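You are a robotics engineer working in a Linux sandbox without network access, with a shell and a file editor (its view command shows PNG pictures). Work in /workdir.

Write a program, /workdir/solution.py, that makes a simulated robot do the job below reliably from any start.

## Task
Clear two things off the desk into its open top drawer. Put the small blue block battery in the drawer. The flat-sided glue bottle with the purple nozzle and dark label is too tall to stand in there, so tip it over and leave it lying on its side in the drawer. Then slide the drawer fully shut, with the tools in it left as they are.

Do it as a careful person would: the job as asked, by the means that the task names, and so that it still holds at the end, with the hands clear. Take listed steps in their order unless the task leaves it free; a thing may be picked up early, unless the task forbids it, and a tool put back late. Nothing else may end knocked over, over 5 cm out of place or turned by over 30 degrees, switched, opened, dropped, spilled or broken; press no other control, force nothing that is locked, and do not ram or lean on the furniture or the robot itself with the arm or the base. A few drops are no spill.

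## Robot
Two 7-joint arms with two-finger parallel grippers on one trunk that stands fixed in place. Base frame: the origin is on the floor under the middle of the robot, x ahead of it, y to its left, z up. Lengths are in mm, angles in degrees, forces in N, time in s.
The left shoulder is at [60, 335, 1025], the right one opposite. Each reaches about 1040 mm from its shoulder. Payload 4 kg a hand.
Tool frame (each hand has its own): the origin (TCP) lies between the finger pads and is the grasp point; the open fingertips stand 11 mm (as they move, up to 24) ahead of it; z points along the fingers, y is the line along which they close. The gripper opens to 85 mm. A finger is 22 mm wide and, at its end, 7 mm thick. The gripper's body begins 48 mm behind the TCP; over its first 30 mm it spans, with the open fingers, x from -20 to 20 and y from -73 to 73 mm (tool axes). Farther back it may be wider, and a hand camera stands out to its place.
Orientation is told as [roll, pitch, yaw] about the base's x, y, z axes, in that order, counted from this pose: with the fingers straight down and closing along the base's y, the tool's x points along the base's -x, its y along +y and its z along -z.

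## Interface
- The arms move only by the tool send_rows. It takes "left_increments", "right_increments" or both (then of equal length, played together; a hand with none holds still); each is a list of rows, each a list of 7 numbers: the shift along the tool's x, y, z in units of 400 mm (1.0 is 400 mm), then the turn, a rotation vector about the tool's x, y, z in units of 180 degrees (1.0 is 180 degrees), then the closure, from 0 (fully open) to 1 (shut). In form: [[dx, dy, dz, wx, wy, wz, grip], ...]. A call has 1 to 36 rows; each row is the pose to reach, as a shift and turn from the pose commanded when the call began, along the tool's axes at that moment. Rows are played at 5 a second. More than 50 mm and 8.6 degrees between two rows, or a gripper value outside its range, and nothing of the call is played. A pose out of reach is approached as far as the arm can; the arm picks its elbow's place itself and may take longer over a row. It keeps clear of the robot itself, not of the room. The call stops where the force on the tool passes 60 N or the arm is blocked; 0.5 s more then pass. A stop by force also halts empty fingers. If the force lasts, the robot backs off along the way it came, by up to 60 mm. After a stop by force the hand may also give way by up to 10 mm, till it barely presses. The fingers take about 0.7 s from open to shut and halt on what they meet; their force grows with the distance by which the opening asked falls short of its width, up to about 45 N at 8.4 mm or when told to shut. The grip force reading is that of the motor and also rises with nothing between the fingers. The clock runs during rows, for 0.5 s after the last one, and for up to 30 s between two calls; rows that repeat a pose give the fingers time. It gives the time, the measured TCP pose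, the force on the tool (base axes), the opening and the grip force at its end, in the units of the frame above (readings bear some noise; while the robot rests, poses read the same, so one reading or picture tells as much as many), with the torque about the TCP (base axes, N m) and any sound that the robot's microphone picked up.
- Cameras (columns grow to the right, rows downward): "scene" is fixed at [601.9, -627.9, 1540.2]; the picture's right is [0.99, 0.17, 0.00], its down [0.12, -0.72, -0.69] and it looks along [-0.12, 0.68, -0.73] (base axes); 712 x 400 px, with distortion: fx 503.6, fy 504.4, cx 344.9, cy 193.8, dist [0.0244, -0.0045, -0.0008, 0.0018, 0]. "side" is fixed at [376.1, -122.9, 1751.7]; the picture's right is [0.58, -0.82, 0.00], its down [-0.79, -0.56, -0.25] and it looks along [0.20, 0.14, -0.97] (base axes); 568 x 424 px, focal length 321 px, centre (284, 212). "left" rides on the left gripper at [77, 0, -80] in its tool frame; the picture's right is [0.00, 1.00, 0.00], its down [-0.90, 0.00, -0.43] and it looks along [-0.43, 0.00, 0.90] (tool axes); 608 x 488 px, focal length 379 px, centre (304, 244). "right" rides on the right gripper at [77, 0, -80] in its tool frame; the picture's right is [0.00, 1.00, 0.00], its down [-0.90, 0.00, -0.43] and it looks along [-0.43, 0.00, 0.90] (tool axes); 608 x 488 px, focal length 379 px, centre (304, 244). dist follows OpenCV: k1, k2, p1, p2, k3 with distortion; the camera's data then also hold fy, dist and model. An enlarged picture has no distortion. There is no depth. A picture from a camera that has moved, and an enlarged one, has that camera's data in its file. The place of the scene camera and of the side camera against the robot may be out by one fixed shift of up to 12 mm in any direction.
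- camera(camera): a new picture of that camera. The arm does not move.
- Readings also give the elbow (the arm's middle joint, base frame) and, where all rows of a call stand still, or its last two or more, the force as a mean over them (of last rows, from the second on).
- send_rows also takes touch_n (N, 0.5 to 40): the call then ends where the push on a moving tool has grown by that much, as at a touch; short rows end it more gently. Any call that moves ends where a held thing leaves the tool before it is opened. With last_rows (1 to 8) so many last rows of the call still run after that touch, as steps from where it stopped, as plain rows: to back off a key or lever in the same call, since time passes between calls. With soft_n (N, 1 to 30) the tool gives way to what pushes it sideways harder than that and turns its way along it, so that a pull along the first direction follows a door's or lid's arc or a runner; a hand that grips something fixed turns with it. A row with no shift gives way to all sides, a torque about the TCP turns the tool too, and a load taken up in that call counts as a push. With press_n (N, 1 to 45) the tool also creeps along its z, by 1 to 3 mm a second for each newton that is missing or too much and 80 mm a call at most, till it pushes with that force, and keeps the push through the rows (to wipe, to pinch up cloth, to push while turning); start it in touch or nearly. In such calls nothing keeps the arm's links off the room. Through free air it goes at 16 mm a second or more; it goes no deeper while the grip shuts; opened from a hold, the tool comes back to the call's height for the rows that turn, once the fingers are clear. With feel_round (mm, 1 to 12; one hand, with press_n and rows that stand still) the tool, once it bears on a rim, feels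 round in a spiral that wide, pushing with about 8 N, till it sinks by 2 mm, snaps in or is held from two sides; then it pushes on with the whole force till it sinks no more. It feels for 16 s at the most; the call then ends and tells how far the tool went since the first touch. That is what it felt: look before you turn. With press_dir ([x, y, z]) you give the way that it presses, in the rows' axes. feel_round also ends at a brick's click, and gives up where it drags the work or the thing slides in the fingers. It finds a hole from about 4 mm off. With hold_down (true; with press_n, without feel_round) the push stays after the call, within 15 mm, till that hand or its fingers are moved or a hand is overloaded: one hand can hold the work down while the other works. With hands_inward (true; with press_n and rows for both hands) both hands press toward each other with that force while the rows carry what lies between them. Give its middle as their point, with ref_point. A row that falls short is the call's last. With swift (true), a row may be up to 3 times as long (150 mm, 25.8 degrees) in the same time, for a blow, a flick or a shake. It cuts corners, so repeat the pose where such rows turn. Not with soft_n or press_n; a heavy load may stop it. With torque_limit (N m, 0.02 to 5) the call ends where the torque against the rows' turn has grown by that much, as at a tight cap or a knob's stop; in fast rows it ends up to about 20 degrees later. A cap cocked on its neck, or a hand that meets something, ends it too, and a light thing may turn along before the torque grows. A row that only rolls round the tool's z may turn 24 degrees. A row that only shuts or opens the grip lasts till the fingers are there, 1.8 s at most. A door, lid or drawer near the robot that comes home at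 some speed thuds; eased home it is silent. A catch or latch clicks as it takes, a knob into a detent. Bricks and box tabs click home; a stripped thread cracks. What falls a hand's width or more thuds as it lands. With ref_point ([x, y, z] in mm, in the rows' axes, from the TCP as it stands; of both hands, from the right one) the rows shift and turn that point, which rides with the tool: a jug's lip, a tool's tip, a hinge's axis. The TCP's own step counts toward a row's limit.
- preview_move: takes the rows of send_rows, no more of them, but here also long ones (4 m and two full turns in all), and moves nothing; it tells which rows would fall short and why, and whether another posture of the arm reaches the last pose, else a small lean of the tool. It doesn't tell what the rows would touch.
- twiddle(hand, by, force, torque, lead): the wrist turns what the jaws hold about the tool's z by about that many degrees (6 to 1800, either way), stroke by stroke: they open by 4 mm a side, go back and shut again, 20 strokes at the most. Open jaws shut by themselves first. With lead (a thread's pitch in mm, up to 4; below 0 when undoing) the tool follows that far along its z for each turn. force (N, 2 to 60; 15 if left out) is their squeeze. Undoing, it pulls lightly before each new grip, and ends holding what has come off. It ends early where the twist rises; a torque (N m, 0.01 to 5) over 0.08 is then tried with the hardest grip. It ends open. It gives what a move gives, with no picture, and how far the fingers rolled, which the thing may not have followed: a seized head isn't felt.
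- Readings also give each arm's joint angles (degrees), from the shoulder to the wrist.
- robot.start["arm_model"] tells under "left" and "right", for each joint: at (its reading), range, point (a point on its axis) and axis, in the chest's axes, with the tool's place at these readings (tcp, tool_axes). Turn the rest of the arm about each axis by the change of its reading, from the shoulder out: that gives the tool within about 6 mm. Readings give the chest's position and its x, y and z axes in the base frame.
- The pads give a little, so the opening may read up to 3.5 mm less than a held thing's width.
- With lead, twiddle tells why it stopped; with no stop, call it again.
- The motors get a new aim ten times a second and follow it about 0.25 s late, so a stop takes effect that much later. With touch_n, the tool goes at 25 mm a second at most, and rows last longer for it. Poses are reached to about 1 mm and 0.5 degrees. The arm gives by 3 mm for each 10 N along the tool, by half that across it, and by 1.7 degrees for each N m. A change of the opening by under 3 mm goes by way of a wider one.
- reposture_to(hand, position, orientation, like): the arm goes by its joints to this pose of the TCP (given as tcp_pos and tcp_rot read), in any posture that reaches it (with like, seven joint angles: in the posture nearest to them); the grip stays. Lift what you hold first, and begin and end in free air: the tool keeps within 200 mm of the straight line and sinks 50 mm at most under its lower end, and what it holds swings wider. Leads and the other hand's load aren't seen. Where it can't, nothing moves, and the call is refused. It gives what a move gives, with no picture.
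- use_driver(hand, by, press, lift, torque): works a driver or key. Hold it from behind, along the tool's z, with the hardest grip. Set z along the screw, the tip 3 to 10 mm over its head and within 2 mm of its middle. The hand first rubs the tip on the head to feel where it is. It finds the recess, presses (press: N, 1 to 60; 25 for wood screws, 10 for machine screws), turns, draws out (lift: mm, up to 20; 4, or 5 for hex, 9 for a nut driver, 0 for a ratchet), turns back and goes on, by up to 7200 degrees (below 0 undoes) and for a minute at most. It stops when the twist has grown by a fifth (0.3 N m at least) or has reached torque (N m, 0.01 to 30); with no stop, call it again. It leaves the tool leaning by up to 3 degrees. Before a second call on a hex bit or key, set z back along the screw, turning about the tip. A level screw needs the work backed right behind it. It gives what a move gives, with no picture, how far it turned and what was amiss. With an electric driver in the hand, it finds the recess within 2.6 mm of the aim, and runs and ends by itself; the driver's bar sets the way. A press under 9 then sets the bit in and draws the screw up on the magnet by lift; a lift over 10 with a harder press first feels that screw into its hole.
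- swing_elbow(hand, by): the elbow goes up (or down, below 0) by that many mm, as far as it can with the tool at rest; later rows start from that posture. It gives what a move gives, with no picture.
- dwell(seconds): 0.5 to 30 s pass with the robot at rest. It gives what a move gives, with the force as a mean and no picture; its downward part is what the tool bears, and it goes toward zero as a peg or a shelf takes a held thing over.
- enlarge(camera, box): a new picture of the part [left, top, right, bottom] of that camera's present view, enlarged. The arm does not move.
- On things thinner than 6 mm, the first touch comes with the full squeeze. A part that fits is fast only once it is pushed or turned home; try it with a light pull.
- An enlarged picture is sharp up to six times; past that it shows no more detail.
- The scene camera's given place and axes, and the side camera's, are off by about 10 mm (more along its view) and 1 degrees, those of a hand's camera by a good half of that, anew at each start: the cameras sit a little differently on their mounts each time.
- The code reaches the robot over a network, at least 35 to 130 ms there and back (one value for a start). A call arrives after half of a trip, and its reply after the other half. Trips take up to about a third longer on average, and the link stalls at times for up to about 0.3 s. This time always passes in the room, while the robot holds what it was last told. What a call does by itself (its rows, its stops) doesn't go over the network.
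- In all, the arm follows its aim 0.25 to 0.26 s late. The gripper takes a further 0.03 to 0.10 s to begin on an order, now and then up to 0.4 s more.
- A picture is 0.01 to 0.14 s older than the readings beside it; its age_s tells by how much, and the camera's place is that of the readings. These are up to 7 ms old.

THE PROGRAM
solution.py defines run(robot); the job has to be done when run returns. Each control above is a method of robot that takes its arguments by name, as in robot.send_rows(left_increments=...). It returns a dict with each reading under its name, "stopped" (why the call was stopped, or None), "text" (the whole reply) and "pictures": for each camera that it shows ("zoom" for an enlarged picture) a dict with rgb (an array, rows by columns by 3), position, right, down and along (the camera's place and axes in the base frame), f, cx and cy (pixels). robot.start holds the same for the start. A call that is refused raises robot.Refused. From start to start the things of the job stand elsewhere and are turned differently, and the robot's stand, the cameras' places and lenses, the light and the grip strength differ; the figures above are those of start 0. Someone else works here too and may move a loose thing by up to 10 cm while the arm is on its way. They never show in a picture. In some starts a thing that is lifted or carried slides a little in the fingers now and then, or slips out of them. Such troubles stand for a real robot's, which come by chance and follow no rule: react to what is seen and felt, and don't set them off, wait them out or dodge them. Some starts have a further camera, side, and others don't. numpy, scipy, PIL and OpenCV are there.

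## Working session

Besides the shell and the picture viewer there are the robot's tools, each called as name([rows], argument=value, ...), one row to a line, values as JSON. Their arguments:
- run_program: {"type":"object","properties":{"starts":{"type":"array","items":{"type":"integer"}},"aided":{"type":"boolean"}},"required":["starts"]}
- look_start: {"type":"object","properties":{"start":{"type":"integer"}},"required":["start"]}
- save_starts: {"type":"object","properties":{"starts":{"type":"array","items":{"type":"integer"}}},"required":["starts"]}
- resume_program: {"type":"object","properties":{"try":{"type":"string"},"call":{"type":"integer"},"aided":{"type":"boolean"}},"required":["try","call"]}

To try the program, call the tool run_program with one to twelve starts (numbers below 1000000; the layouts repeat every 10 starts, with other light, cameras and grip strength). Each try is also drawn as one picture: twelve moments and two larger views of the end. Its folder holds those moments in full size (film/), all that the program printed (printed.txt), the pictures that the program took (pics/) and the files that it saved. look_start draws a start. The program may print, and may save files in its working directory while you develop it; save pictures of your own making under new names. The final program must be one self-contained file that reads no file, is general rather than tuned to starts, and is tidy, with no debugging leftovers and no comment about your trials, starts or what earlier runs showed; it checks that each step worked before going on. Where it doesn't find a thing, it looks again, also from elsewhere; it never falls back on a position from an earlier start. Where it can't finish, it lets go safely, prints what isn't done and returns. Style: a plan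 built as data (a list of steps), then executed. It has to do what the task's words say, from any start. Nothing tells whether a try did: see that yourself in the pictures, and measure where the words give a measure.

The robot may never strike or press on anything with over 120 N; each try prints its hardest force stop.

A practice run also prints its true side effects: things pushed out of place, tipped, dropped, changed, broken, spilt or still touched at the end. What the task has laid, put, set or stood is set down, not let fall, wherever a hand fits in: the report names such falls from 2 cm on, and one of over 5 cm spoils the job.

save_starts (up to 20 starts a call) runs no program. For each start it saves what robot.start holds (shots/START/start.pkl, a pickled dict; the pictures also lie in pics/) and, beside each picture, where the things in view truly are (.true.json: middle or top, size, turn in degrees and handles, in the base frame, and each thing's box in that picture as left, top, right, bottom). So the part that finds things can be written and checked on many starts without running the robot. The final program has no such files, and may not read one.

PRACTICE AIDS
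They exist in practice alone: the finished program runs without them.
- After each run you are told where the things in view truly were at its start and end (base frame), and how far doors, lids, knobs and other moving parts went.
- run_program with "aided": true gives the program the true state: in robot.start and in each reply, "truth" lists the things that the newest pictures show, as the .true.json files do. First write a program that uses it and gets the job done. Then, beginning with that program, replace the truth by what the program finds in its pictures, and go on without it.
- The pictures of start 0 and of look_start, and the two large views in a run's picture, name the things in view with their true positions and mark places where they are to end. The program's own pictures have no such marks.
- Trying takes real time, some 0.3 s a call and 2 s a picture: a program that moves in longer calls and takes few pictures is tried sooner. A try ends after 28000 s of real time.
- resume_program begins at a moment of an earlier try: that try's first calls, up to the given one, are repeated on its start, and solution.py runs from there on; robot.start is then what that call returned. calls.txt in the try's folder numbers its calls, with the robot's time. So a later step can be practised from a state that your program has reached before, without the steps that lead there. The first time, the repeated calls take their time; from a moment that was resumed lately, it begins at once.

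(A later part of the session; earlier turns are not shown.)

```bash
cd /workdir && cat src/40_models.py src/50_room.py
```

```text
# ------------------------------------------------------------------------------------ models

# The desk, in the desk frame; the drawer, in a frame that lies on the face of its front panel.
DESK_HEIGHT, DESK_THICKNESS, DESK_END = 750.0, 25.0, -230.0
DESK_WORK_DEPTH, DESK_WORK_WIDTH = 420.0, 760.0
PANEL_SHUT, FULL_TRAVEL = 40.0, 380.0
PANEL = ((0, -208, -183), (18, 208, -31))
HANDLE = ((-41, -86, -97), (0, 86, -83))
DRAWER_INSIDE, DRAWER_OUTSIDE, DRAWER_FRONT, DRAWER_BACK = 168.0, 180.0, 30.0, 400.0
DRAWER_RIM, DRAWER_FLOOR = -58.0, -156.0


def desk_edge_outline():
    edges = box_edges((0, -200, -DESK_THICKNESS), (700, 700, 0), 15)
    return Outline((edges[edges[:, 0, 0] == 0], WARM))


def drawer_outline():
    panel = box_edges(*PANEL, 12)
    panel = panel[(panel[:, 0, 2] > -110) | (panel[:, 0, 0] == 0)]
    walls = box_edges((40, -DRAWER_OUTSIDE, -168), (220, DRAWER_OUTSIDE, DRAWER_RIM - 3), 12)
    return Outline((panel, WARM), (walls[walls[:, 1, 0] > 0], ANY))


def lofted(sections, angles):
    """Rings of points round z, from rows of (z, half width, half thickness, squareness)."""
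    z, a, b, power = np.array(sections, float).T[..., None]
    cos, sin = np.cos(np.radians(angles)), np.sin(np.radians(angles))
    radius = (np.abs(cos) ** power + np.abs(sin) ** power) ** (-1 / power)
    return np.stack([a * radius * cos, b * radius * sin, z + 0 * cos], -1)


def ring_edges(rings, rims=slice(None)):
    """Edge pieces of the surface through the rings, in the form that box_edges gives."""
    around, upward = np.roll(rings, -1, 1) - rings, np.diff(rings, axis=0)
    faces = unit(np.cross(around[:-1] + around[1:], upward + np.roll(upward, -1, 1)))
    capped = np.concatenate([faces[:1] * 0 - Z, faces, faces[:1] * 0 + Z])
    sides = np.stack([rings[:-1] + upward / 2, upward, faces, np.roll(faces, 1, 1)], 2)
    rounds = np.stack([rings + around / 2, around, capped[:-1], capped[1:]], 2)
    return np.concatenate([sides, rounds[rims]]).reshape(-1, 4, 3)


def marking_edges(line):
    """Edge pieces along a line on an oval body; what it marks lies to its left."""
    piece = np.diff(line, axis=0)
    middle = line[:-1] + piece / 2
    return np.stack([middle, piece, unit(middle * (0.4, 1, 0)), 0 * middle], 1)


def label_edges(rings):
    """Edge pieces round a label that covers these (open) rings."""
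    return marking_edges(np.concatenate([rings[0, :-1], rings[:-1, -1], rings[-1, :0:-1], rings[::-1, 0]]))


def grasps_round(closing_axis, approaches, points, depths):
    """Tool poses in a thing's frame, from both sides and with the camera either way round."""
    return np.array([side @ facing(point - depth * unit(way), way, np.cross(closing_axis, way) * sign)
                     for way, point, depth, sign, side in itertools.product(
                         approaches, np.array(points, float), depths, (1, -1), yawed([0, 180]))])


@dataclass(eq=False)
class Thing:
    """A loose thing; its z runs from foot to top."""
    name: str
    outline: Outline
    surface: np.ndarray      # points on its surface
    colour: int              # the channel in which it stands out ...
    core: np.ndarray         # ... at these points
    tinted: tuple            # convex parts of that colour, by which it is watched in the hand
    unseen_slide: float      # how far it may slide down in the fingers unnoticed
    rests: tuple             # poses in which it rests on the plane z = 0
    stowed: tuple            # those of them to give it in the drawer
    grasps: np.ndarray       # tool poses in its frame, and for each of them ...
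    widths: np.ndarray       # ... what lies between the pads
    drawbacks: np.ndarray    # ... and how much speaks against it
    pose: np.ndarray = None
    located: bool = False    # whether a look has borne out the pose since it was last disturbed
    fell: bool = False       # whether it came to its place by slipping from the hand
    false_alarms: int = 0    # how often it seemed to have been moved and hadn't


def pitched(way, angles):
    """The level direction, tipped downward by each of the angles."""
    angles = np.radians(angles)[:, None]
    return np.cos(angles) * way - np.sin(angles) * Z


def low_grasps(closing_axis, up, height):
    """Grasps at many slants on a block that lies this high, with the fingertips just off the ground."""
    grasps = []
    for slant in np.radians(np.arange(-60, 61, 15)):
        tip = (4 + 11 * abs(np.sin(slant)) - height / 2) * up + 10 * np.sin(slant) * Z
        grasps.append(grasps_round(closing_axis, [np.sin(slant) * Z - np.cos(slant) * up], [tip], [tip_reach(21)]))
    return np.concatenate(grasps)


def block_battery():
    half = np.array([13, 8.75, 22.5])
    rests = pose(22.5 * Z), pose(8.75 * Z) @ turn(90 * X), pose(13 * Z) @ turn(90 * Y)
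    thin, thick = (np.concatenate([grasps_round(closing, pitched(way, range(0, 91, 15)), [(0, 0, 0)], (11, 15)),
                                   low_grasps(closing, way, 2 * half @ way)])
                   for closing, way in ((Y, X), (X, Y)))
    grasps, widths = np.concatenate([thin, thick]), np.repeat([17.5, 26.0], len(thin))
    drawbacks = 0.7 * (np.linalg.norm(grasps[:, :3, 3], axis=1) - 11) + 0.1 * (widths - 17.5)
    return Thing("battery", Outline((box_edges(0.4 - half, half - 0.4, 4), BLUE)),
                 box_edges(-half, half, 9)[:, 0], BLUE, grid((-9, 0, 9), (-6, 0, 6), (-18, 0, 18)),
                 (), 28.0, rests, rests, grasps, widths, drawbacks)


def glue_bottle():
    def oval(heights):
        return [(z, 33, 21, 2.7) for z in heights]

    body = lofted([(-59.5, 30.5, 18.5, 2.7), *oval(np.linspace(-56, 33, 10)), (42, 30.3, 20.2, 2.6),
                   (50, 24.8, 17.3, 2.4), (60, 17.5, 14.5, 2.2), (69, 12.8, 12.5, 2)], range(0, 360, 12))
    cap = lofted([(z, 14.1, 14.1, 2) for z in (72, 77, 83, 88)], range(0, 360, 15))
    nozzle = lofted([(91 + 6 * k, *[6.6 - 0.8 * k] * 2, 2) for k in range(5)], range(0, 360, 30))
    front = lofted(oval(np.linspace(-47, 28, 10)), np.linspace(207.5, 332.5, 11))
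    back = lofted(oval(np.linspace(-42.3, 17, 8)), np.linspace(36.5, 143.5, 9))
    outline = Outline((ring_edges(body, slice(-1)), ANY), (ring_edges(cap, slice(1, None)), PURPLE),
                      (marking_edges(np.vstack([cap[0], cap[0, :1]])), PURPLE),
                      (ring_edges(nozzle, slice(1, None)), PURPLE),
                      (label_edges(front), DARK), (label_edges(back), DARK))
    surface = np.vstack([*body[[0, 1, 3, 5, 7, 9, 10, 12, 13], ::2], *cap[::3, ::2], *nozzle[2::2, ::2]])
    upright, flat = pose(60 * Z), pose(21 * Z) @ turn(-90 * X)
    wide = np.concatenate([
        grasps_round(X, pitched(Y, [-30, -15, 0, 8, 15, 22, 30]), [(0, 0, z) for z in (-12, -2, 8)], (4,)),
        grasps_round(X, pitched(Y, [-45, -60]), [(0, 0, -25)], (6,)),
        grasps_round(X, pitched(Y, [45]), [(0, 0, 12)], (14,))])
    narrow = grasps_round(Y, pitched(X, [15, 30]), [(0, 0, 15)], (12,))
    grasps, widths = np.concatenate([wide, narrow]), np.repeat([66.0, 42.0], [len(wide), len(narrow)])
    height, camera_down = grasps[:, 2, 3], grasps[:, 2, 0] < 0
    drawbacks = 0.15 * np.abs(height + 6) + 0.3 * np.maximum(height - 10, 0) + 4.0 * camera_down
    lying = flat, flat @ yawed(180)
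    return Thing("glue bottle", outline, surface, PURPLE, grid((-7, 0, 7), (-7, 0, 7), (77, 85, 93)),
                 (np.vstack([cap[0], cap[-1], nozzle[0]]), np.vstack(nozzle[::4])), 12.0,
                 (upright, *lying), lying, grasps, widths, drawbacks)


# -------------------------------------------------------------------------------------- room

CELL = 2.0                                 # of the floor plan in which obstacles are kept
MAP_LOW, MAP_SIZE = np.array([-100.0, -900.0]), (720, 1000)
FAR = 60.0                                 # clearances are not told beyond this

Clutter = namedtuple("Clutter", "obstacles taken")
NO_CLUTTER = Clutter([], np.zeros((0, 3)))


def map_cells(points):
    cells = np.clip(((points[..., :2] - MAP_LOW) / CELL + 0.5).astype(int), 0, np.subtract(MAP_SIZE, 1))
    return cells[..., 0] * MAP_SIZE[1] + cells[..., 1]


def distance_map(mask):
    return np.minimum(cv2.distanceTransform(np.uint8(mask == 0), cv2.DIST_L2, 5) * CELL, 1e3)


def fill_hull(mask, cells):
    outline = cv2.convexHull(np.int32(np.clip(cells[:, 1::-1], -1e4, 1e4) * 16))
    return cv2.fillConvexPoly(mask, outline, 1, shift=4)


def footprint(points):
    return fill_hull(np.zeros(MAP_SIZE, np.uint8), (points[:, :2] - MAP_LOW) / CELL)


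def prisms(solids):
    """Upright obstacles (distance map, bottom, top) round sets of points."""
    masks = {}
    for points in solids:
        levels = round(points[:, 2].min()), round(points[:, 2].max())
        masks[levels] = masks.get(levels, 0) | footprint(points)
    return [(distance_map(mask), *levels) for levels, mask in masks.items()]


def scattered(points, bottom, top):
    """An upright obstacle over single points."""
    mask = np.zeros(MAP_SIZE, np.uint8)
    mask.flat[map_cells(points)] = 1
    return distance_map(mask), bottom, top


def clearance(obstacles, poses, balls):
    """For each pose, the least distance from the balls (or points) to any obstacle, up to FAR."""
    radii = balls[:, 3] if balls.shape[1] == 4 else 0
    flat, least = poses.reshape(-1, 4, 4), []
    for chunk in np.array_split(flat, len(flat) // 100 + 1):
        points = carried(chunk, balls[:, :3])
        cells, height = map_cells(points), points[..., 2].astype(np.float32)
        squares = np.full(height.shape, 1e6, np.float32)
        for distance, bottom, top in obstacles:
            beyond = np.maximum(np.maximum(np.float32(bottom) - height, height - np.float32(top)), 0)
            np.minimum(squares, distance.take(cells) ** 2 + beyond ** 2, out=squares)
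        least.append((np.sqrt(squares) - radii).min(1, initial=FAR))
    return np.concatenate(least).reshape(poses.shape[:-2])


def lowest(poses, balls):
    """For each pose, the height of the lowest of the balls (or points)."""
    radii = balls[:, 3] if balls.shape[1] == 4 else 0
    return (poses[..., 2, :3] @ balls[:, :3].T - radii).min(-1) + poses[..., 2, 3]


def desk_solids(desk):
    """The desk top, what stands at its back, the chest under it and the robot's stand."""
    boxes = [((0, DESK_END, -DESK_THICKNESS), (800, 1400, 0)),
             ((DESK_WORK_DEPTH, DESK_END, 0), (800, 1400, 450)),
             ((PANEL_SHUT + 18, -210, -700), (800, 210, DRAWER_FLOOR - 20)),
             ((PANEL_SHUT + 18, -210, -700), (800, -DRAWER_OUTSIDE, -DESK_THICKNESS)),
             ((PANEL_SHUT + 18, DRAWER_OUTSIDE, -700), (800, 210, -DESK_THICKNESS))]
    return [carried(desk, corners(*box)) for box in boxes] + [corners(*ROBOT_STAND)]


def drawer_solids(drawer):
    inner, outer = DRAWER_INSIDE, DRAWER_OUTSIDE
    boxes = [PANEL, HANDLE,
             ((18, -outer, -170), (DRAWER_BACK, outer, DRAWER_FLOOR)),
             ((18, inner, -170), (DRAWER_BACK, outer, DRAWER_RIM)),
             ((18, -outer, -170), (DRAWER_BACK, -inner, DRAWER_RIM)),
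             ((18, -outer, -170), (DRAWER_FRONT, outer, DRAWER_RIM))]
    return [carried(drawer, corners(*box)) for box in boxes]


@dataclass
class Surface:
    """A level rectangle on which things may rest."""
    frame: np.ndarray
    low: tuple
    high: tuple

    @property
    def level(self):
        return self.frame[2, 3]

    def holds(self, point, margin=0):
        local = carried(inverse(self.frame), point[None])[0, :2]
        return bool(np.all((local > np.add(self.low, margin)) & (local < np.subtract(self.high, margin))))

    def points(self, spacing):
        xs, ys = (np.arange(low, high, spacing) for low, high in zip(self.low, self.high))
        return carried(self.frame, grid(xs, ys, [0])).reshape(len(xs), len(ys), 3)

    def hidden(self, eye, solids):
        """Which of its map cells lie behind the solids, seen from the eye."""
        mask = np.zeros(self.points(CELL).shape[:2], np.uint8)
        eye = carried(inverse(self.frame), eye[None])[0]
        for points in solids:
            points = carried(inverse(self.frame), points)
            if 10 < points[:, 2].max() < eye[2] - 10:
                stretch = eye[2] / (eye[2] - np.maximum(points[:, 2:], 0))
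                fill_hull(mask, ((eye + (points - eye) * stretch)[:, :2] - self.low) / CELL)
        return cv2.dilate(mask, np.ones((7, 7), np.uint8)) > 0


def flattened(view, surface, solids):
    """The view over the surface's cells: its fine detail, where it shows, and where it isn't plain."""
    colours, shows = view.sample(surface.points(CELL))
    shows &= ~surface.hidden(view.eye, solids)
    if shows.sum() < 500:
        return 0 * colours, shows & False, shows & False
    colours = colours[tuple(ndimage.distance_transform_edt(~shows, None, False, True))]
    colours -= np.median(colours[shows], 0)
    shade = np.uint8(np.clip(128 + 80 * colours[..., DARK], 0, 255))
    odd = (colours[..., DARK] > 0.7) | (np.linalg.norm(colours[..., :DARK], axis=-1) > 0.33)
    odd |= cv2.subtract(shade, np.minimum(cv2.medianBlur(shade, 21), cv2.medianBlur(shade, 45) + 3)) > 12
    for thin, contrast in ((cv2.MORPH_BLACKHAT, 25), (cv2.MORPH_TOPHAT, 14)):
        odd |= cv2.morphologyEx(shade, thin, np.ones((11, 11), np.uint8)) > contrast
    odd = cv2.morphologyEx(np.uint8(odd), cv2.MORPH_CLOSE, np.ones((5, 5), np.uint8)) > 0
    return (colours - cv2.GaussianBlur(colours, (0, 0), 1.5)) * shows[..., None], shows, odd & shows


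def clutter(views, surface, solids):
    """What lies on the surface: as obstacles, and as the points that aren't known to be bare.

    A patch is what looks odd in every view; its height is that at which the views agree on it.
    """
    points = surface.points(CELL)
    details, shows, odd = (np.array(part) for part in zip(*(flattened(v, surface, solids) for v in views)))
    bare = (shows & ~odd).any(0)
    patches, count = ndimage.label(ndimage.binary_opening(odd.any(0) & ~bare, np.ones((2, 2))))
    around = ndimage.maximum_filter(patches, 3)
    cells, levels, agreement = np.argwhere(around), np.arange(0, 81, 4), []
    for level in levels:
        seen = []
        for view, detail in zip(views, details):
            eye = carried(inverse(surface.frame), view.eye[None])[0]
            foot = (eye[:2] - surface.low) / CELL
            behind = np.rint(foot + (cells - foot) * eye[2] / (eye[2] - level)).astype(int)
            seen.append(detail[tuple(np.clip(behind, 0, np.subtract(bare.shape, 1)).T)])
        products = (np.sum(seen, 0) ** 2 - np.sum(np.square(seen), 0)).sum(1)
        agreement.append(np.bincount(around[tuple(cells.T)], products, count + 1))
    agreement = np.array(agreement)
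    heights = np.max(levels[:, None] * (agreement > 0.6 * agreement.max(0)), 0)
    distinct = (agreement.max(0) > 4)[patches] & (patches > 0)
    tops = np.array([0, 24, 40, 75])[np.digitize(heights, (6, 22, 38))][patches] * distinct
    obstacles = [scattered(points[tops == top], surface.level, surface.level + top)
                 for top in np.unique(tops[tops > 0])]
    return Clutter(obstacles, points[distinct | ~shows.any(0)])


class Room:
    """What is known of the furniture, of what lies on it and of the two things."""

    def __init__(self, things):
        self.things = things
        self.desk = self.drawer = None
        self.desk_clutter = self.drawer_clutter = NO_CLUTTER

    def forget_contents(self):
        """What is in the drawer goes along with it, and is in the hand's way no longer."""
        self.drawer_clutter = NO_CLUTTER
        for thing in self.things:
            thing.pose = None

    @property
    def opening(self):
        return PANEL_SHUT - (inverse(self.desk) @ self.drawer)[0, 3]

    def drawer_at(self, openings):
        return self.desk @ pose((PANEL_SHUT - np.asarray(openings, float))[..., None] * X)

    @property
    def desk_top(self):
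        return Surface(self.desk, (6, DESK_END + 6), (DESK_WORK_DEPTH, DESK_WORK_WIDTH))

    @property
    def drawer_floor(self):
        """As much of it as lies in the open."""
        return Surface(raised(self.drawer, DRAWER_FLOOR), (DRAWER_FRONT + 6, 6 - DRAWER_INSIDE),
                       (max(self.opening - PANEL_SHUT, 60), DRAWER_INSIDE - 6))

    def is_over_desk(self, frame):
        return frame[2, 3] > self.desk[2, 3] and (inverse(self.desk) @ frame)[0, 3] > 0

    def surface_under(self, frame):
        return self.desk_top if self.is_over_desk(frame) else self.drawer_floor

    def things_after(self, thing):
        return self.things[self.things.index(thing) + 1:]

    def thing_solids(self, without=None):
        return [carried(thing.pose, thing.surface) for thing in self.things
                if thing is not without and thing.pose is not None]

    def is_inside_drawer(self, thing):
        """Whether the thing lies in the drawer, low enough to pass under the desk."""
        x, y, z = carried(inverse(self.drawer) @ thing.pose, thing.surface).T
        return x.min() > DRAWER_FRONT - 8 and np.abs(y).max() < DRAWER_INSIDE + 8 and z.max() < DRAWER_RIM

    def in_sight(self, thing, eye):
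        """Whether nothing known stands between the eye and the thing."""
        lines = np.linspace(eye, carried(thing.pose, thing.core), 50).reshape(-1, 3)
        return clearance(self.obstacles(without=thing), np.eye(4)[None], lines)[0] > 0

    def obstacles(self, without=None):
        if self.desk is None:
            return prisms([corners(*ROBOT_STAND)])
        return (prisms(desk_solids(self.desk) + drawer_solids(self.drawer) + self.thing_solids(without))
                + self.desk_clutter.obstacles + self.drawer_clutter.obstacles)
```

```bash
cd /workdir && cat src/60_look.py src/70_plan.py
```

```text
# ------------------------------------------------------------------------------------ seeing

HIGH = 290.0
TINT = 0.12


def viewpoints(target, distances, tilts=(5, 20, 35, 50)):
    """Tool poses from which the hand camera looks at the target."""
    distance, tilt, side, roll = grid(distances, tilts, range(0, 360, 30), range(0, 360, 30)).T
    camera = pose(target) @ yawed(side) @ turn((180 - tilt)[:, None] * Y) @ yawed(roll - side)
    camera = camera @ pose(-distance[:, None] * Z) @ turn(-5 * X)
    return camera @ inverse(CAMERA_MOUNT)


def find_desk(views, rough):
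    """The desk and drawer frames and how well the drawer's outline fits, searched from scratch."""
    edge, front = desk_edge_outline(), drawer_outline()
    yaw, distance = grid(np.arange(-80, 81, 2.5), np.arange(300, 1000, 12)).T
    lines = yawed(yaw) @ pose(np.c_[distance, 0 * yaw - 150, 0 * yaw + DESK_HEIGHT])
    line = lines[edge.score(lines, views, 14).argmax()]      # the desk's edge, or else the drawer's front
    fronts = line @ pose(grid(np.arange(-370, 60, 10), np.arange(-700, 800, 12), [0]))
    drawer = fronts[front.score(fronts, views, 7).argmax()]
    drawer, _ = front.fitted(drawer, views, (6, 15, 0, 0, 0, 2), drawer[:3, :3])
    drawer, quality = front.fitted(drawer, views, (2, 3, 0 if rough else 3, 0, 0, 0.4), drawer[:3, :3])
    edges = drawer @ pose(grid(np.arange(80, 380, 2), [0], [0]))
    desk = edges[edge.score(edges, views, 6 if rough else 3).argmax()]
    desk, _ = edge.fitted(desk, views, (2, 0, 0, 0, 0, 0), desk[:3, :3])
    return desk, drawer, quality


def colour_share(thing, frame, views):
    """How much of the thing's colour shows where it should at this pose; None if that is out of sight."""
    samples = [view.sample(carried(frame, thing.core)) for view in views]
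    coloured = np.concatenate([colours[shows, thing.colour] > TINT for colours, shows in samples])
    return min(1, coloured.mean() / 0.55) if len(coloured) > len(thing.core) / 3 else None


def certainty(thing, frame, views):
    """How well the views bear out the thing at this pose, by its outline and its colour."""
    steps, seen, whole = sum(thing.outline.evidence(frame[None], view, 1.5) for view in views)[:, 0]
    due = whole * min(0.6, 1.5 / len(views))
    return steps / max(seen, due, 1) * (colour_share(thing, frame, views) or 0)


def resting_guesses(thing, views, surfaces):
    """A few rough poses of the thing on the surfaces, from the patches of its colour."""
    guesses = []
    for view in views:
        patches = view.blobs(thing.colour, TINT + 0.02)
        for (pixel, area), surface, rest in itertools.product(patches, surfaces, thing.rests):
            landmark = carried(rest, thing.core).mean(0)
            spot = view.at_level(pixel, surface.level + landmark[2])
            size = np.sqrt(area) * np.linalg.norm(spot - view.eye) / view.focal[0]
            if 12 < size < 60 and surface.holds(spot, -30):
                guesses.append(pose(spot) @ yawed(np.arange(0, 360, 18)) @ pose(-landmark) @ rest)
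    scores = [thing.outline.score(turned, views, 4) for turned in guesses]
    distinct = []
    for k in np.argsort([-score.max() for score in scores])[:5]:
        guess = guesses[k][scores[k].argmax()]
        if not any(np.less(apart(guess, other), (8, 20)).all() for other in distinct):
            distinct.append(guess)
    return distinct


def locate(thing, views, surfaces):
    """The pose of the thing on one of the surfaces that best fits the views, and its certainty."""
    fits = [thing.outline.fitted(guess, views, (5, 5, 0, 0, 0, 14), rounds=4)[0]
            for guess in resting_guesses(thing, views, surfaces)]
    if not fits:
        return None, 0.0
    rough = max(fits, key=lambda fit: certainty(thing, fit, views))
    found, _ = max((thing.outline.fitted(rough @ half, views, (1.5, 1.5, 0, 0, 0, 6), rounds=5)
                    for half in yawed([0, 180])), key=lambda fit: fit[1])
    return found, certainty(thing, found, views)


def tint_overlap(thing, frames, view):
    """For each pose: how well the thing's tinted parts cover what shows its colour, up to 1."""
    shows = view.open[::2, ::2]
    seen = (view.colours[::2, ::2, thing.colour] > TINT) & shows
    overlaps = []
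    for parts in zip(*(view.project(carried(frames, part))[..., ::-1] / 2 for part in thing.tinted)):
        mask = np.zeros(seen.shape, np.uint8)
        for part in parts:
            fill_hull(mask, part)
        mask = (mask > 0) & shows
        overlaps.append(np.count_nonzero(mask & seen) / (np.count_nonzero(mask | seen) + 0.03 * seen.size))
    return np.array(overlaps)


def held_pose(thing, view, tool, grasp):
    """The pose of the held thing, which may have slid and swung between the pads."""
    def merit(frames, _spread=None):
        shift, spin = apart(tool, frames @ grasp)
        likeness = tint_overlap(thing, frames, view) + thing.outline.score(frames, [view], 1.5)
        return likeness - 0.003 * shift - 0.016 * spin

    expected = tool @ inverse(grasp)
    pads = facing(tool[:3, 3], expected[:3, 2], np.cross(tool[:3, 1], expected[:3, 2]))
    across, along, skew, pitch = grid(range(-16, 17, 4), range(-30, 31, 3), (-6, 0, 6),
                                      (-14, -7, 0, 7, 14)).T[..., None]
    guesses = pads @ turn(skew * X + pitch * Y) @ pose(across * X + along * Z) @ inverse(pads) @ expected
    fits = np.array([searched(merit, guess, (2, 0, 2, 2, 2, 0), pads, 7)
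                     for guess in (expected, *guesses[np.argsort(-merit(guesses))[:2]])])
    return fits[merit(fits).argmax()]


# ---------------------------------------------------------------------------------- planning

LEAST_ROOM, LEAST_SLACK = 4.0, 6.0         # to obstacles, and to the end of the arm's reach
CARRY_ROOM = 12.0
SPARE_TO_TAKE, SPARE_TO_LEAVE = 24.0, 12.0  # how much wider than the thing the fingers open
APPROACH = 110.0                           # the straight way along the fingers to a thing
HOVER = 35.0                               # the height from which a thing is lowered slowly
STANDOFF = 14.0                            # of the fingertips from the drawer's panel ...
STROKE_APPROACH = 80.0                     # ... and their straight way there
ROOMY = 42.0                               # the cost up to which a transfer counts as easy
GATES = ((50, 100), (15, 120), (-10, 140), (40, 20), (40, -60))  # from over the desk to over the drawer


def opened(width, spare):
    return min(OPEN, width + spare)


def cost_of(margin, least):
    """Grows as a margin shrinks, and is infinite under the least that will do."""
    return np.where(margin >= least, 100 / np.maximum(margin, least), np.inf)


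def room_over(level, obstacles, poses, balls):
    """The clearance from whatever stands higher than a surface at this level."""
    return clearance([obstacle for obstacle in obstacles if obstacle[2] > level + 1], poses, balls)


def stance_costs(arms, obstacles, level, frames, grasps, widths, spare, most=9000):
    """For each hand, grasp and pose of a thing: the cost of the hand standing there."""
    tools = frames[None] @ grasps[:, None]
    costs = np.full((len(HANDS),) + tools.shape[:2], np.inf)
    for width in np.unique(widths):
        balls = hand_balls(opened(width, spare))
        downward = np.argwhere((widths == width)[:, None] & (tools[..., 2, 2] < 0.01))
        which = tuple(np.random.default_rng(0).permutation(downward)[:3 * most].T)
        height = np.minimum(lowest(tools[which], balls), lowest(tools[which], hand_balls(width))) - level
        reach = np.array([cost_of(arms[hand].slack(tools[which]), LEAST_SLACK) for hand in HANDS])
        keep = np.flatnonzero((height > 2.5) & np.isfinite(reach).any(0))[:most]
        which = which[0][keep], which[1][keep]
        room = room_over(level, obstacles, tools[which], balls)
        costs[:, which[0], which[1]] = reach[:, keep] + cost_of(room, LEAST_ROOM) + 15 / height[keep]
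    return costs


def free_spots(thing, rests, surface, taken, spacing, yaw_step, least, most):
    """Poses in which the thing may rest on the surface clear of what is taken, and their costs."""
    rim = grid(*zip(np.subtract(surface.low, 6), np.add(surface.high, 6)), [0])
    blocked = 1 - footprint(carried(surface.frame, rim))
    blocked.flat[map_cells(taken)] = 1
    distance = distance_map(blocked)
    spots = surface.points(spacing).reshape(-1, 3)
    spots = spots[distance.take(map_cells(spots)) > least + 8]
    frames, rooms = [], []
    for rest, yaw in itertools.product(rests, range(0, 360, yaw_step)):
        turned = pose(rotation=surface.frame[:3, :3]) @ yawed(yaw) @ rest
        room = distance.take(map_cells(spots[:, None] + carried(turned, thing.surface))).min(1, initial=FAR)
        best = np.argsort(-room, kind="stable")[:min(most, np.count_nonzero(room >= least))]
        frames.append(pose(spots[best]) @ turned)
        rooms.append(room[best])
    return np.concatenate(frames), cost_of(np.concatenate(rooms), least)


def filled(solid, margin):
    """Map points that cover the solid's footprint and a margin round it."""
    cells = np.argwhere(distance_map(footprint(solid)) <= margin)
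    return np.c_[cells * CELL + MAP_LOW, np.zeros(len(cells))]


def drawer_spots(room, thing):
    """Places for the thing on the drawer's bare floor that leave room for what is to follow."""
    taken = [room.drawer_clutter.taken] + [filled(solid, 0) for solid in room.thing_solids(thing)]
    for later in room.things_after(thing):
        frames, costs = drawer_spots(room, later)
        taken += [filled(carried(frames[k], later.surface), 20) for k in np.argsort(costs)[:100:10]]
    search = (10, 30, 2 * LEAST_ROOM, 60) if room.things_after(thing) else (4, 6, LEAST_ROOM, 40)
    return free_spots(thing, thing.stowed, room.drawer_floor, np.vstack(taken), *search)


def desk_spots(room, thing):
    """Places for the thing on the desk's front part, well away from the other thing."""
    front = Surface(room.desk, (25, DESK_END + 30), (260, 560))
    taken = [room.desk_clutter.taken] + [filled(solid, 90) for solid in room.thing_solids(thing)]
    return free_spots(thing, thing.rests, front, np.vstack(taken), 25, 20, 12, 200)


def ways(first, last):
    """Lines of four points in the desk frame that stay over the desk and the drawer, shortest first."""
    if first[0] < 0 < last[0]:
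        return ways(last, first)[:, ::-1]
    gates = GATES if first[0] > 0 > last[0] else [(first + 2 * last) / 3]
    detours = grid(range(60, 300, 70), range(0, 400, 90)) if first[0] > 0 else []
    lines = np.array([(first, via, gate, last) for gate in gates for via in [(first + gate) / 2, *detours]])
    lengths = np.linalg.norm(np.diff(lines, axis=1), axis=2).sum(1)
    return lines[np.argsort(lengths - 2 * np.minimum(lines[:, 2, 0], 40))]


@dataclass
class Transfer:
    """One way of holding a thing and setting it down."""
    hand: str
    grasp: np.ndarray        # the tool's pose in the thing's frame
    width: float
    goal: np.ndarray
    route: list              # tool poses from where it is lifted to right over its goal
    twist: float             # by how much the closing fingers turn it where it lies

    @property
    def end(self):
        return self.goal @ self.grasp

    def onward_path(self):
        """The way of the hand from lifting the thing to leaving it, in a few poses."""
        return [*self.route[::3], self.end, backed(self.end, APPROACH)]


class Planner:
    """Chooses hand, grasp, resting place and route for one thing, in the room as it is now."""

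    def __init__(self, room, arms, thing, held=False, twist=0):
        self.room, self.arms, self.thing, self.held, self.twist = room, arms, thing, held, twist
        self.start = twisted(thing.pose, twist)
        self.obstacles = room.obstacles(without=thing)

    def stances(self, frames, grasps, widths, spare):
        level = self.room.surface_under(frames[0]).level if len(frames) else 0
        return stance_costs(self.arms, self.obstacles, level, frames, grasps, widths, spare)

    def open_ways(self, goal, lift):
        """The ways to the goal on whose middle line nothing stands in the way at this height."""
        desk = self.room.desk
        lines = ways(*carried(inverse(desk), np.array([self.start[:3, 3], goal[:3, 3]]))[:, :2])
        points = np.linspace(lines[:, :-1], lines[:, 1:], 8, endpoint=False, axis=2)
        points = points.reshape(len(lines), -1, 2)[:, 4:-6]
        points = carried(desk, np.insert(points, 2, lift + 20, axis=2))
        room = clearance(self.obstacles, pose(points), np.zeros((1, 3))).min(1)
        return lines[room >= min(FAR, lift + 20) - 1][:25]

    def route(self, hand, grasp, width, goal):
        """Tool poses that carry the thing low over the desk and the drawer, to right over its goal."""
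        desk, arm, start = self.room.desk, self.arms[hand], self.start
        load = np.insert(carried(inverse(grasp), self.thing.surface), 3, 0, axis=1)
        balls = np.vstack([hand_balls(width), load])
        over_goal = at_height(goal, max(start[2, 3], goal[2, 3] + HOVER))
        if self.held and np.less(apart(start, over_goal), (50, 30)).all():
            tools = densified([start @ grasp, over_goal @ grasp], 6, 4)
            if clearance(self.obstacles, tools[len(tools) // 2:], balls).min() > LEAST_ROOM:
                return [tools[-1]]
        level = desk[2, 3] + (0 if any(map(self.room.is_over_desk, (start, goal))) else DRAWER_RIM)
        steps = np.linspace(0, 3, 10)

        def along(way, share, lift):
            """The given share of the turn is done by the way's third point."""
            places = np.transpose([np.interp(steps, range(4), side) for side in way.T] + [0 * steps])
            turns = between(start, goal, np.interp(steps, (0, 2, 3), (0, share, 1)))[:, :3, :3]
            tools = pose(carried(desk, places), turns) @ grasp
            tools[:, 2, 3] += level + lift - lowest(tools, balls)
            return tools

        def suits_arm(tools):
            return self.held or arm.postures([start @ grasp, *tools, goal @ grasp])[0][0] > 5

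        def is_clear(tools):
            return clearance(self.obstacles, tools, balls).min() > CARRY_ROOM

        for lift in (self.thing.unseen_slide + 8, 55, 100, 200):
            lines = self.open_ways(goal, lift)
            shares = [s for s in (0.6, 0.85, 0.15) if len(lines) and suits_arm(along(lines[0], s, lift))]
            for way, share in itertools.product(lines, shares):
                tools = along(way, share, lift)
                if (arm.slack(tools).min() > LEAST_SLACK and is_clear(tools)
                        and is_clear(densified(tools, 12, 8)) and suits_arm(tools)):
                    return list(tools)
        return None

    def is_free(self, hand, frame, grasp, width, spare, top):
        """Whether the open hand can come and go at the thing, and the shut hand pass up to the top."""
        tool, level = frame @ grasp, self.room.surface_under(frame).level
        coming, rising = densified([tool, backed(tool, APPROACH)]), densified([tool, top])
        room = min(room_over(level, self.obstacles, coming, hand_balls(opened(width, spare))).min(),
                   room_over(level, self.obstacles, rising, hand_balls(width)).min())
        slack = self.arms[hand].slack(np.concatenate([coming, rising])).min()
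        return room >= LEAST_ROOM and slack > LEAST_SLACK

    def _transfers(self, costs, grasps, widths, goals):
        """The transfers that prove free all along, cheapest first; costs go by hand, grasp and goal."""
        start, tried = self.start, set()
        costs = costs + apart(start, goals)[1] / 60
        for index in np.argsort(costs, axis=None)[:np.isfinite(costs).sum()]:
            side, k, spot = np.unravel_index(index, costs.shape)
            hand, grasp, width, goal = HANDS[side], grasps[k], widths[k], goals[spot]
            kind = side, k, *np.round(2 * goal[:3, :3].ravel()), *np.round(goal[:2, 3] / 40)
            if kind in tried:
                continue
            tried.add(kind)
            if len(tried) > 60:
                return
            ends = [backed(start @ grasp, APPROACH), start @ grasp, goal @ grasp]
            route = (self.held or self.arms[hand].postures(ends)[0][0] > 8) and self.route(hand, grasp, width, goal)
            if (route and self.is_free(hand, goal, grasp, width, SPARE_TO_LEAVE, route[-1])
                    and (self.held or self.is_free(hand, start, grasp, width, SPARE_TO_TAKE, route[0]))):
                yield Transfer(hand, grasp, width, goal, route, self.twist)

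    def _takings(self):
        """The grasps by which the thing can be taken where it is: (costs, grasps, widths)."""
        thing = self.thing
        costs = self.stances(self.start[None], thing.grasps, thing.widths, SPARE_TO_TAKE)
        usable = np.isfinite(costs).any((0, 2))
        return (costs + thing.drawbacks[:, None])[:, usable], thing.grasps[usable], thing.widths[usable]

    def into_drawer(self, dearest=np.inf):
        """Transfers straight into the drawer."""
        taking, grasps, widths = self._takings()
        goals, goal_costs = drawer_spots(self.room, self.thing)
        costs = taking + self.stances(goals, grasps, widths, SPARE_TO_LEAVE) + goal_costs
        yield from self._transfers(np.where(costs < dearest, costs, np.inf), grasps, widths, goals)

    def aside(self, dearest=np.inf):
        """Transfers to places on the desk from which the thing is easily taken to the drawer."""
        thing = self.thing
        taking, grasps, widths = self._takings()
        if not len(grasps):
            return
        goals, goal_costs = drawer_spots(self.room, thing)
        onward = self.stances(goals, thing.grasps, thing.widths, SPARE_TO_LEAVE) + goal_costs
        onward = onward.min(2, initial=np.inf) + thing.drawbacks
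        best = np.argsort(onward.min(0))[:12]
        spots, spot_costs = desk_spots(self.room, thing)
        again = self.stances(spots, thing.grasps[best], thing.widths[best], SPARE_TO_TAKE)
        onward = (again + onward[:, best, None]).min((0, 1))
        spots, spot_costs = spots[onward < dearest], (spot_costs + onward)[onward < dearest]
        spot_costs += apart(self.start, spots)[0] / 200
        costs = taking + self.stances(spots, grasps, widths, SPARE_TO_LEAVE) + spot_costs
        yield from self._transfers(costs, grasps, widths, spots)

    def transfers(self):
        """A roomy way straight into the drawer is best; else the thing is first set down handier."""
        return itertools.chain(self.into_drawer(ROOMY), self.aside(ROOMY - 5), self.into_drawer(), self.aside())

    def deliveries(self, hand, grasp, width, goal):
        """Ways to set down what the hand holds: at the goal, or else near it on the same surface."""
        spots = desk_spots if self.room.is_over_desk(goal) else drawer_spots
        for goals, goal_costs in ((goal[None], 0), spots(self.room, self.thing)):
            costs = self.stances(goals, grasp[None], np.array([width]), SPARE_TO_LEAVE) + goal_costs
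            costs[1 - HANDS.index(hand)] = np.inf
            yield from self._transfers(costs + apart(goal, goals)[0] / 30, grasp[None], [width], goals)


def panel_contacts(pulling):
    """Poses, in the drawer's frame, in which shut fingertips bear on its panel from behind or in front."""
    if pulling:
        options = [((PANEL[1][0], y, PANEL[1][2] - 16), (0, lean, -1))
                   for y, lean in grid((0, -60, 60, -110, 110), (0, -0.3, 0.3))]
    else:
        options = [((0, y, z), (np.sin(pitch), lean * np.sin(pitch), -np.cos(pitch)))
                   for y, z, pitch, lean in grid((0, -80, 80, -160, 160), (-55, -150),
                                                 np.radians([12, 30, 45, 60]), (0, -0.4, 0.4))]
    contacts = np.array([backed(facing(point, way, side * X), tip_reach(0))
                         for (point, way), side in itertools.product(options, (-1, 1))])
    balls = hand_balls(0.0)
    tips = carried(contacts, balls[balls[:, 2] > 20, :3])[..., 0]
    contacts[:, 0, 3] += PANEL[1][0] - tips.min(1) if pulling else -tips.max(1)
    return contacts


def strokes(room, arms, opening):
    """Ways to move the drawer toward this opening, best first: (hand, contact pose, how far it gets)."""
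    balls, pulling = hand_balls(0.0), opening > 0
    contacts = panel_contacts(pulling)
    entries = room.drawer @ pose(STANDOFF * (X if pulling else -X)) @ contacts
    entering = np.array([backed(entries, by) for by in (0, 25, 50, STROKE_APPROACH)])
    roomy = clearance(room.obstacles(), entering, balls).min(0) > 8
    contacts, hovers = contacts[roomy], entering[-1, roomy]
    openings = np.linspace(room.opening, opening, int(abs(opening - room.opening) / 25) + 2)
    tools = room.drawer_at(openings)[:, None] @ contacts
    free = np.minimum(clearance(prisms(desk_solids(room.desk) + room.thing_solids()), tools, balls), 30)
    found = []
    for hand, arm in arms.items():
        slack = np.minimum(arm.slack(tools), arm.slack(hovers))
        margin = np.minimum.accumulate(np.minimum(free, slack / 3))
        for contact, hover, margins, path in zip(contacts, hovers, margin.T, tools.swapaxes(0, 1)):
            last = np.count_nonzero(margins > 12) - 1
            if last > 0:
                crossing = -arm.side * path[last, 1, 3] / 400
                askew = abs(contact[1, 3]) / 40 + 10 * abs(contact[1, 2])
                undone = abs(opening - openings[last]) / (2 if pulling else 12)
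                cost = undone + askew + crossing - margins[last] / 4
                found.append((cost, hand, contact, openings[last], [hover, path[0], path[last]]))
    for _, hand, contact, reached, path in sorted(found, key=lambda item: item[0]):
        if arms[hand].postures([at_height(path[0], DESK_HEIGHT + HIGH), *path])[0][0] > 20:
            yield hand, contact, reached
```

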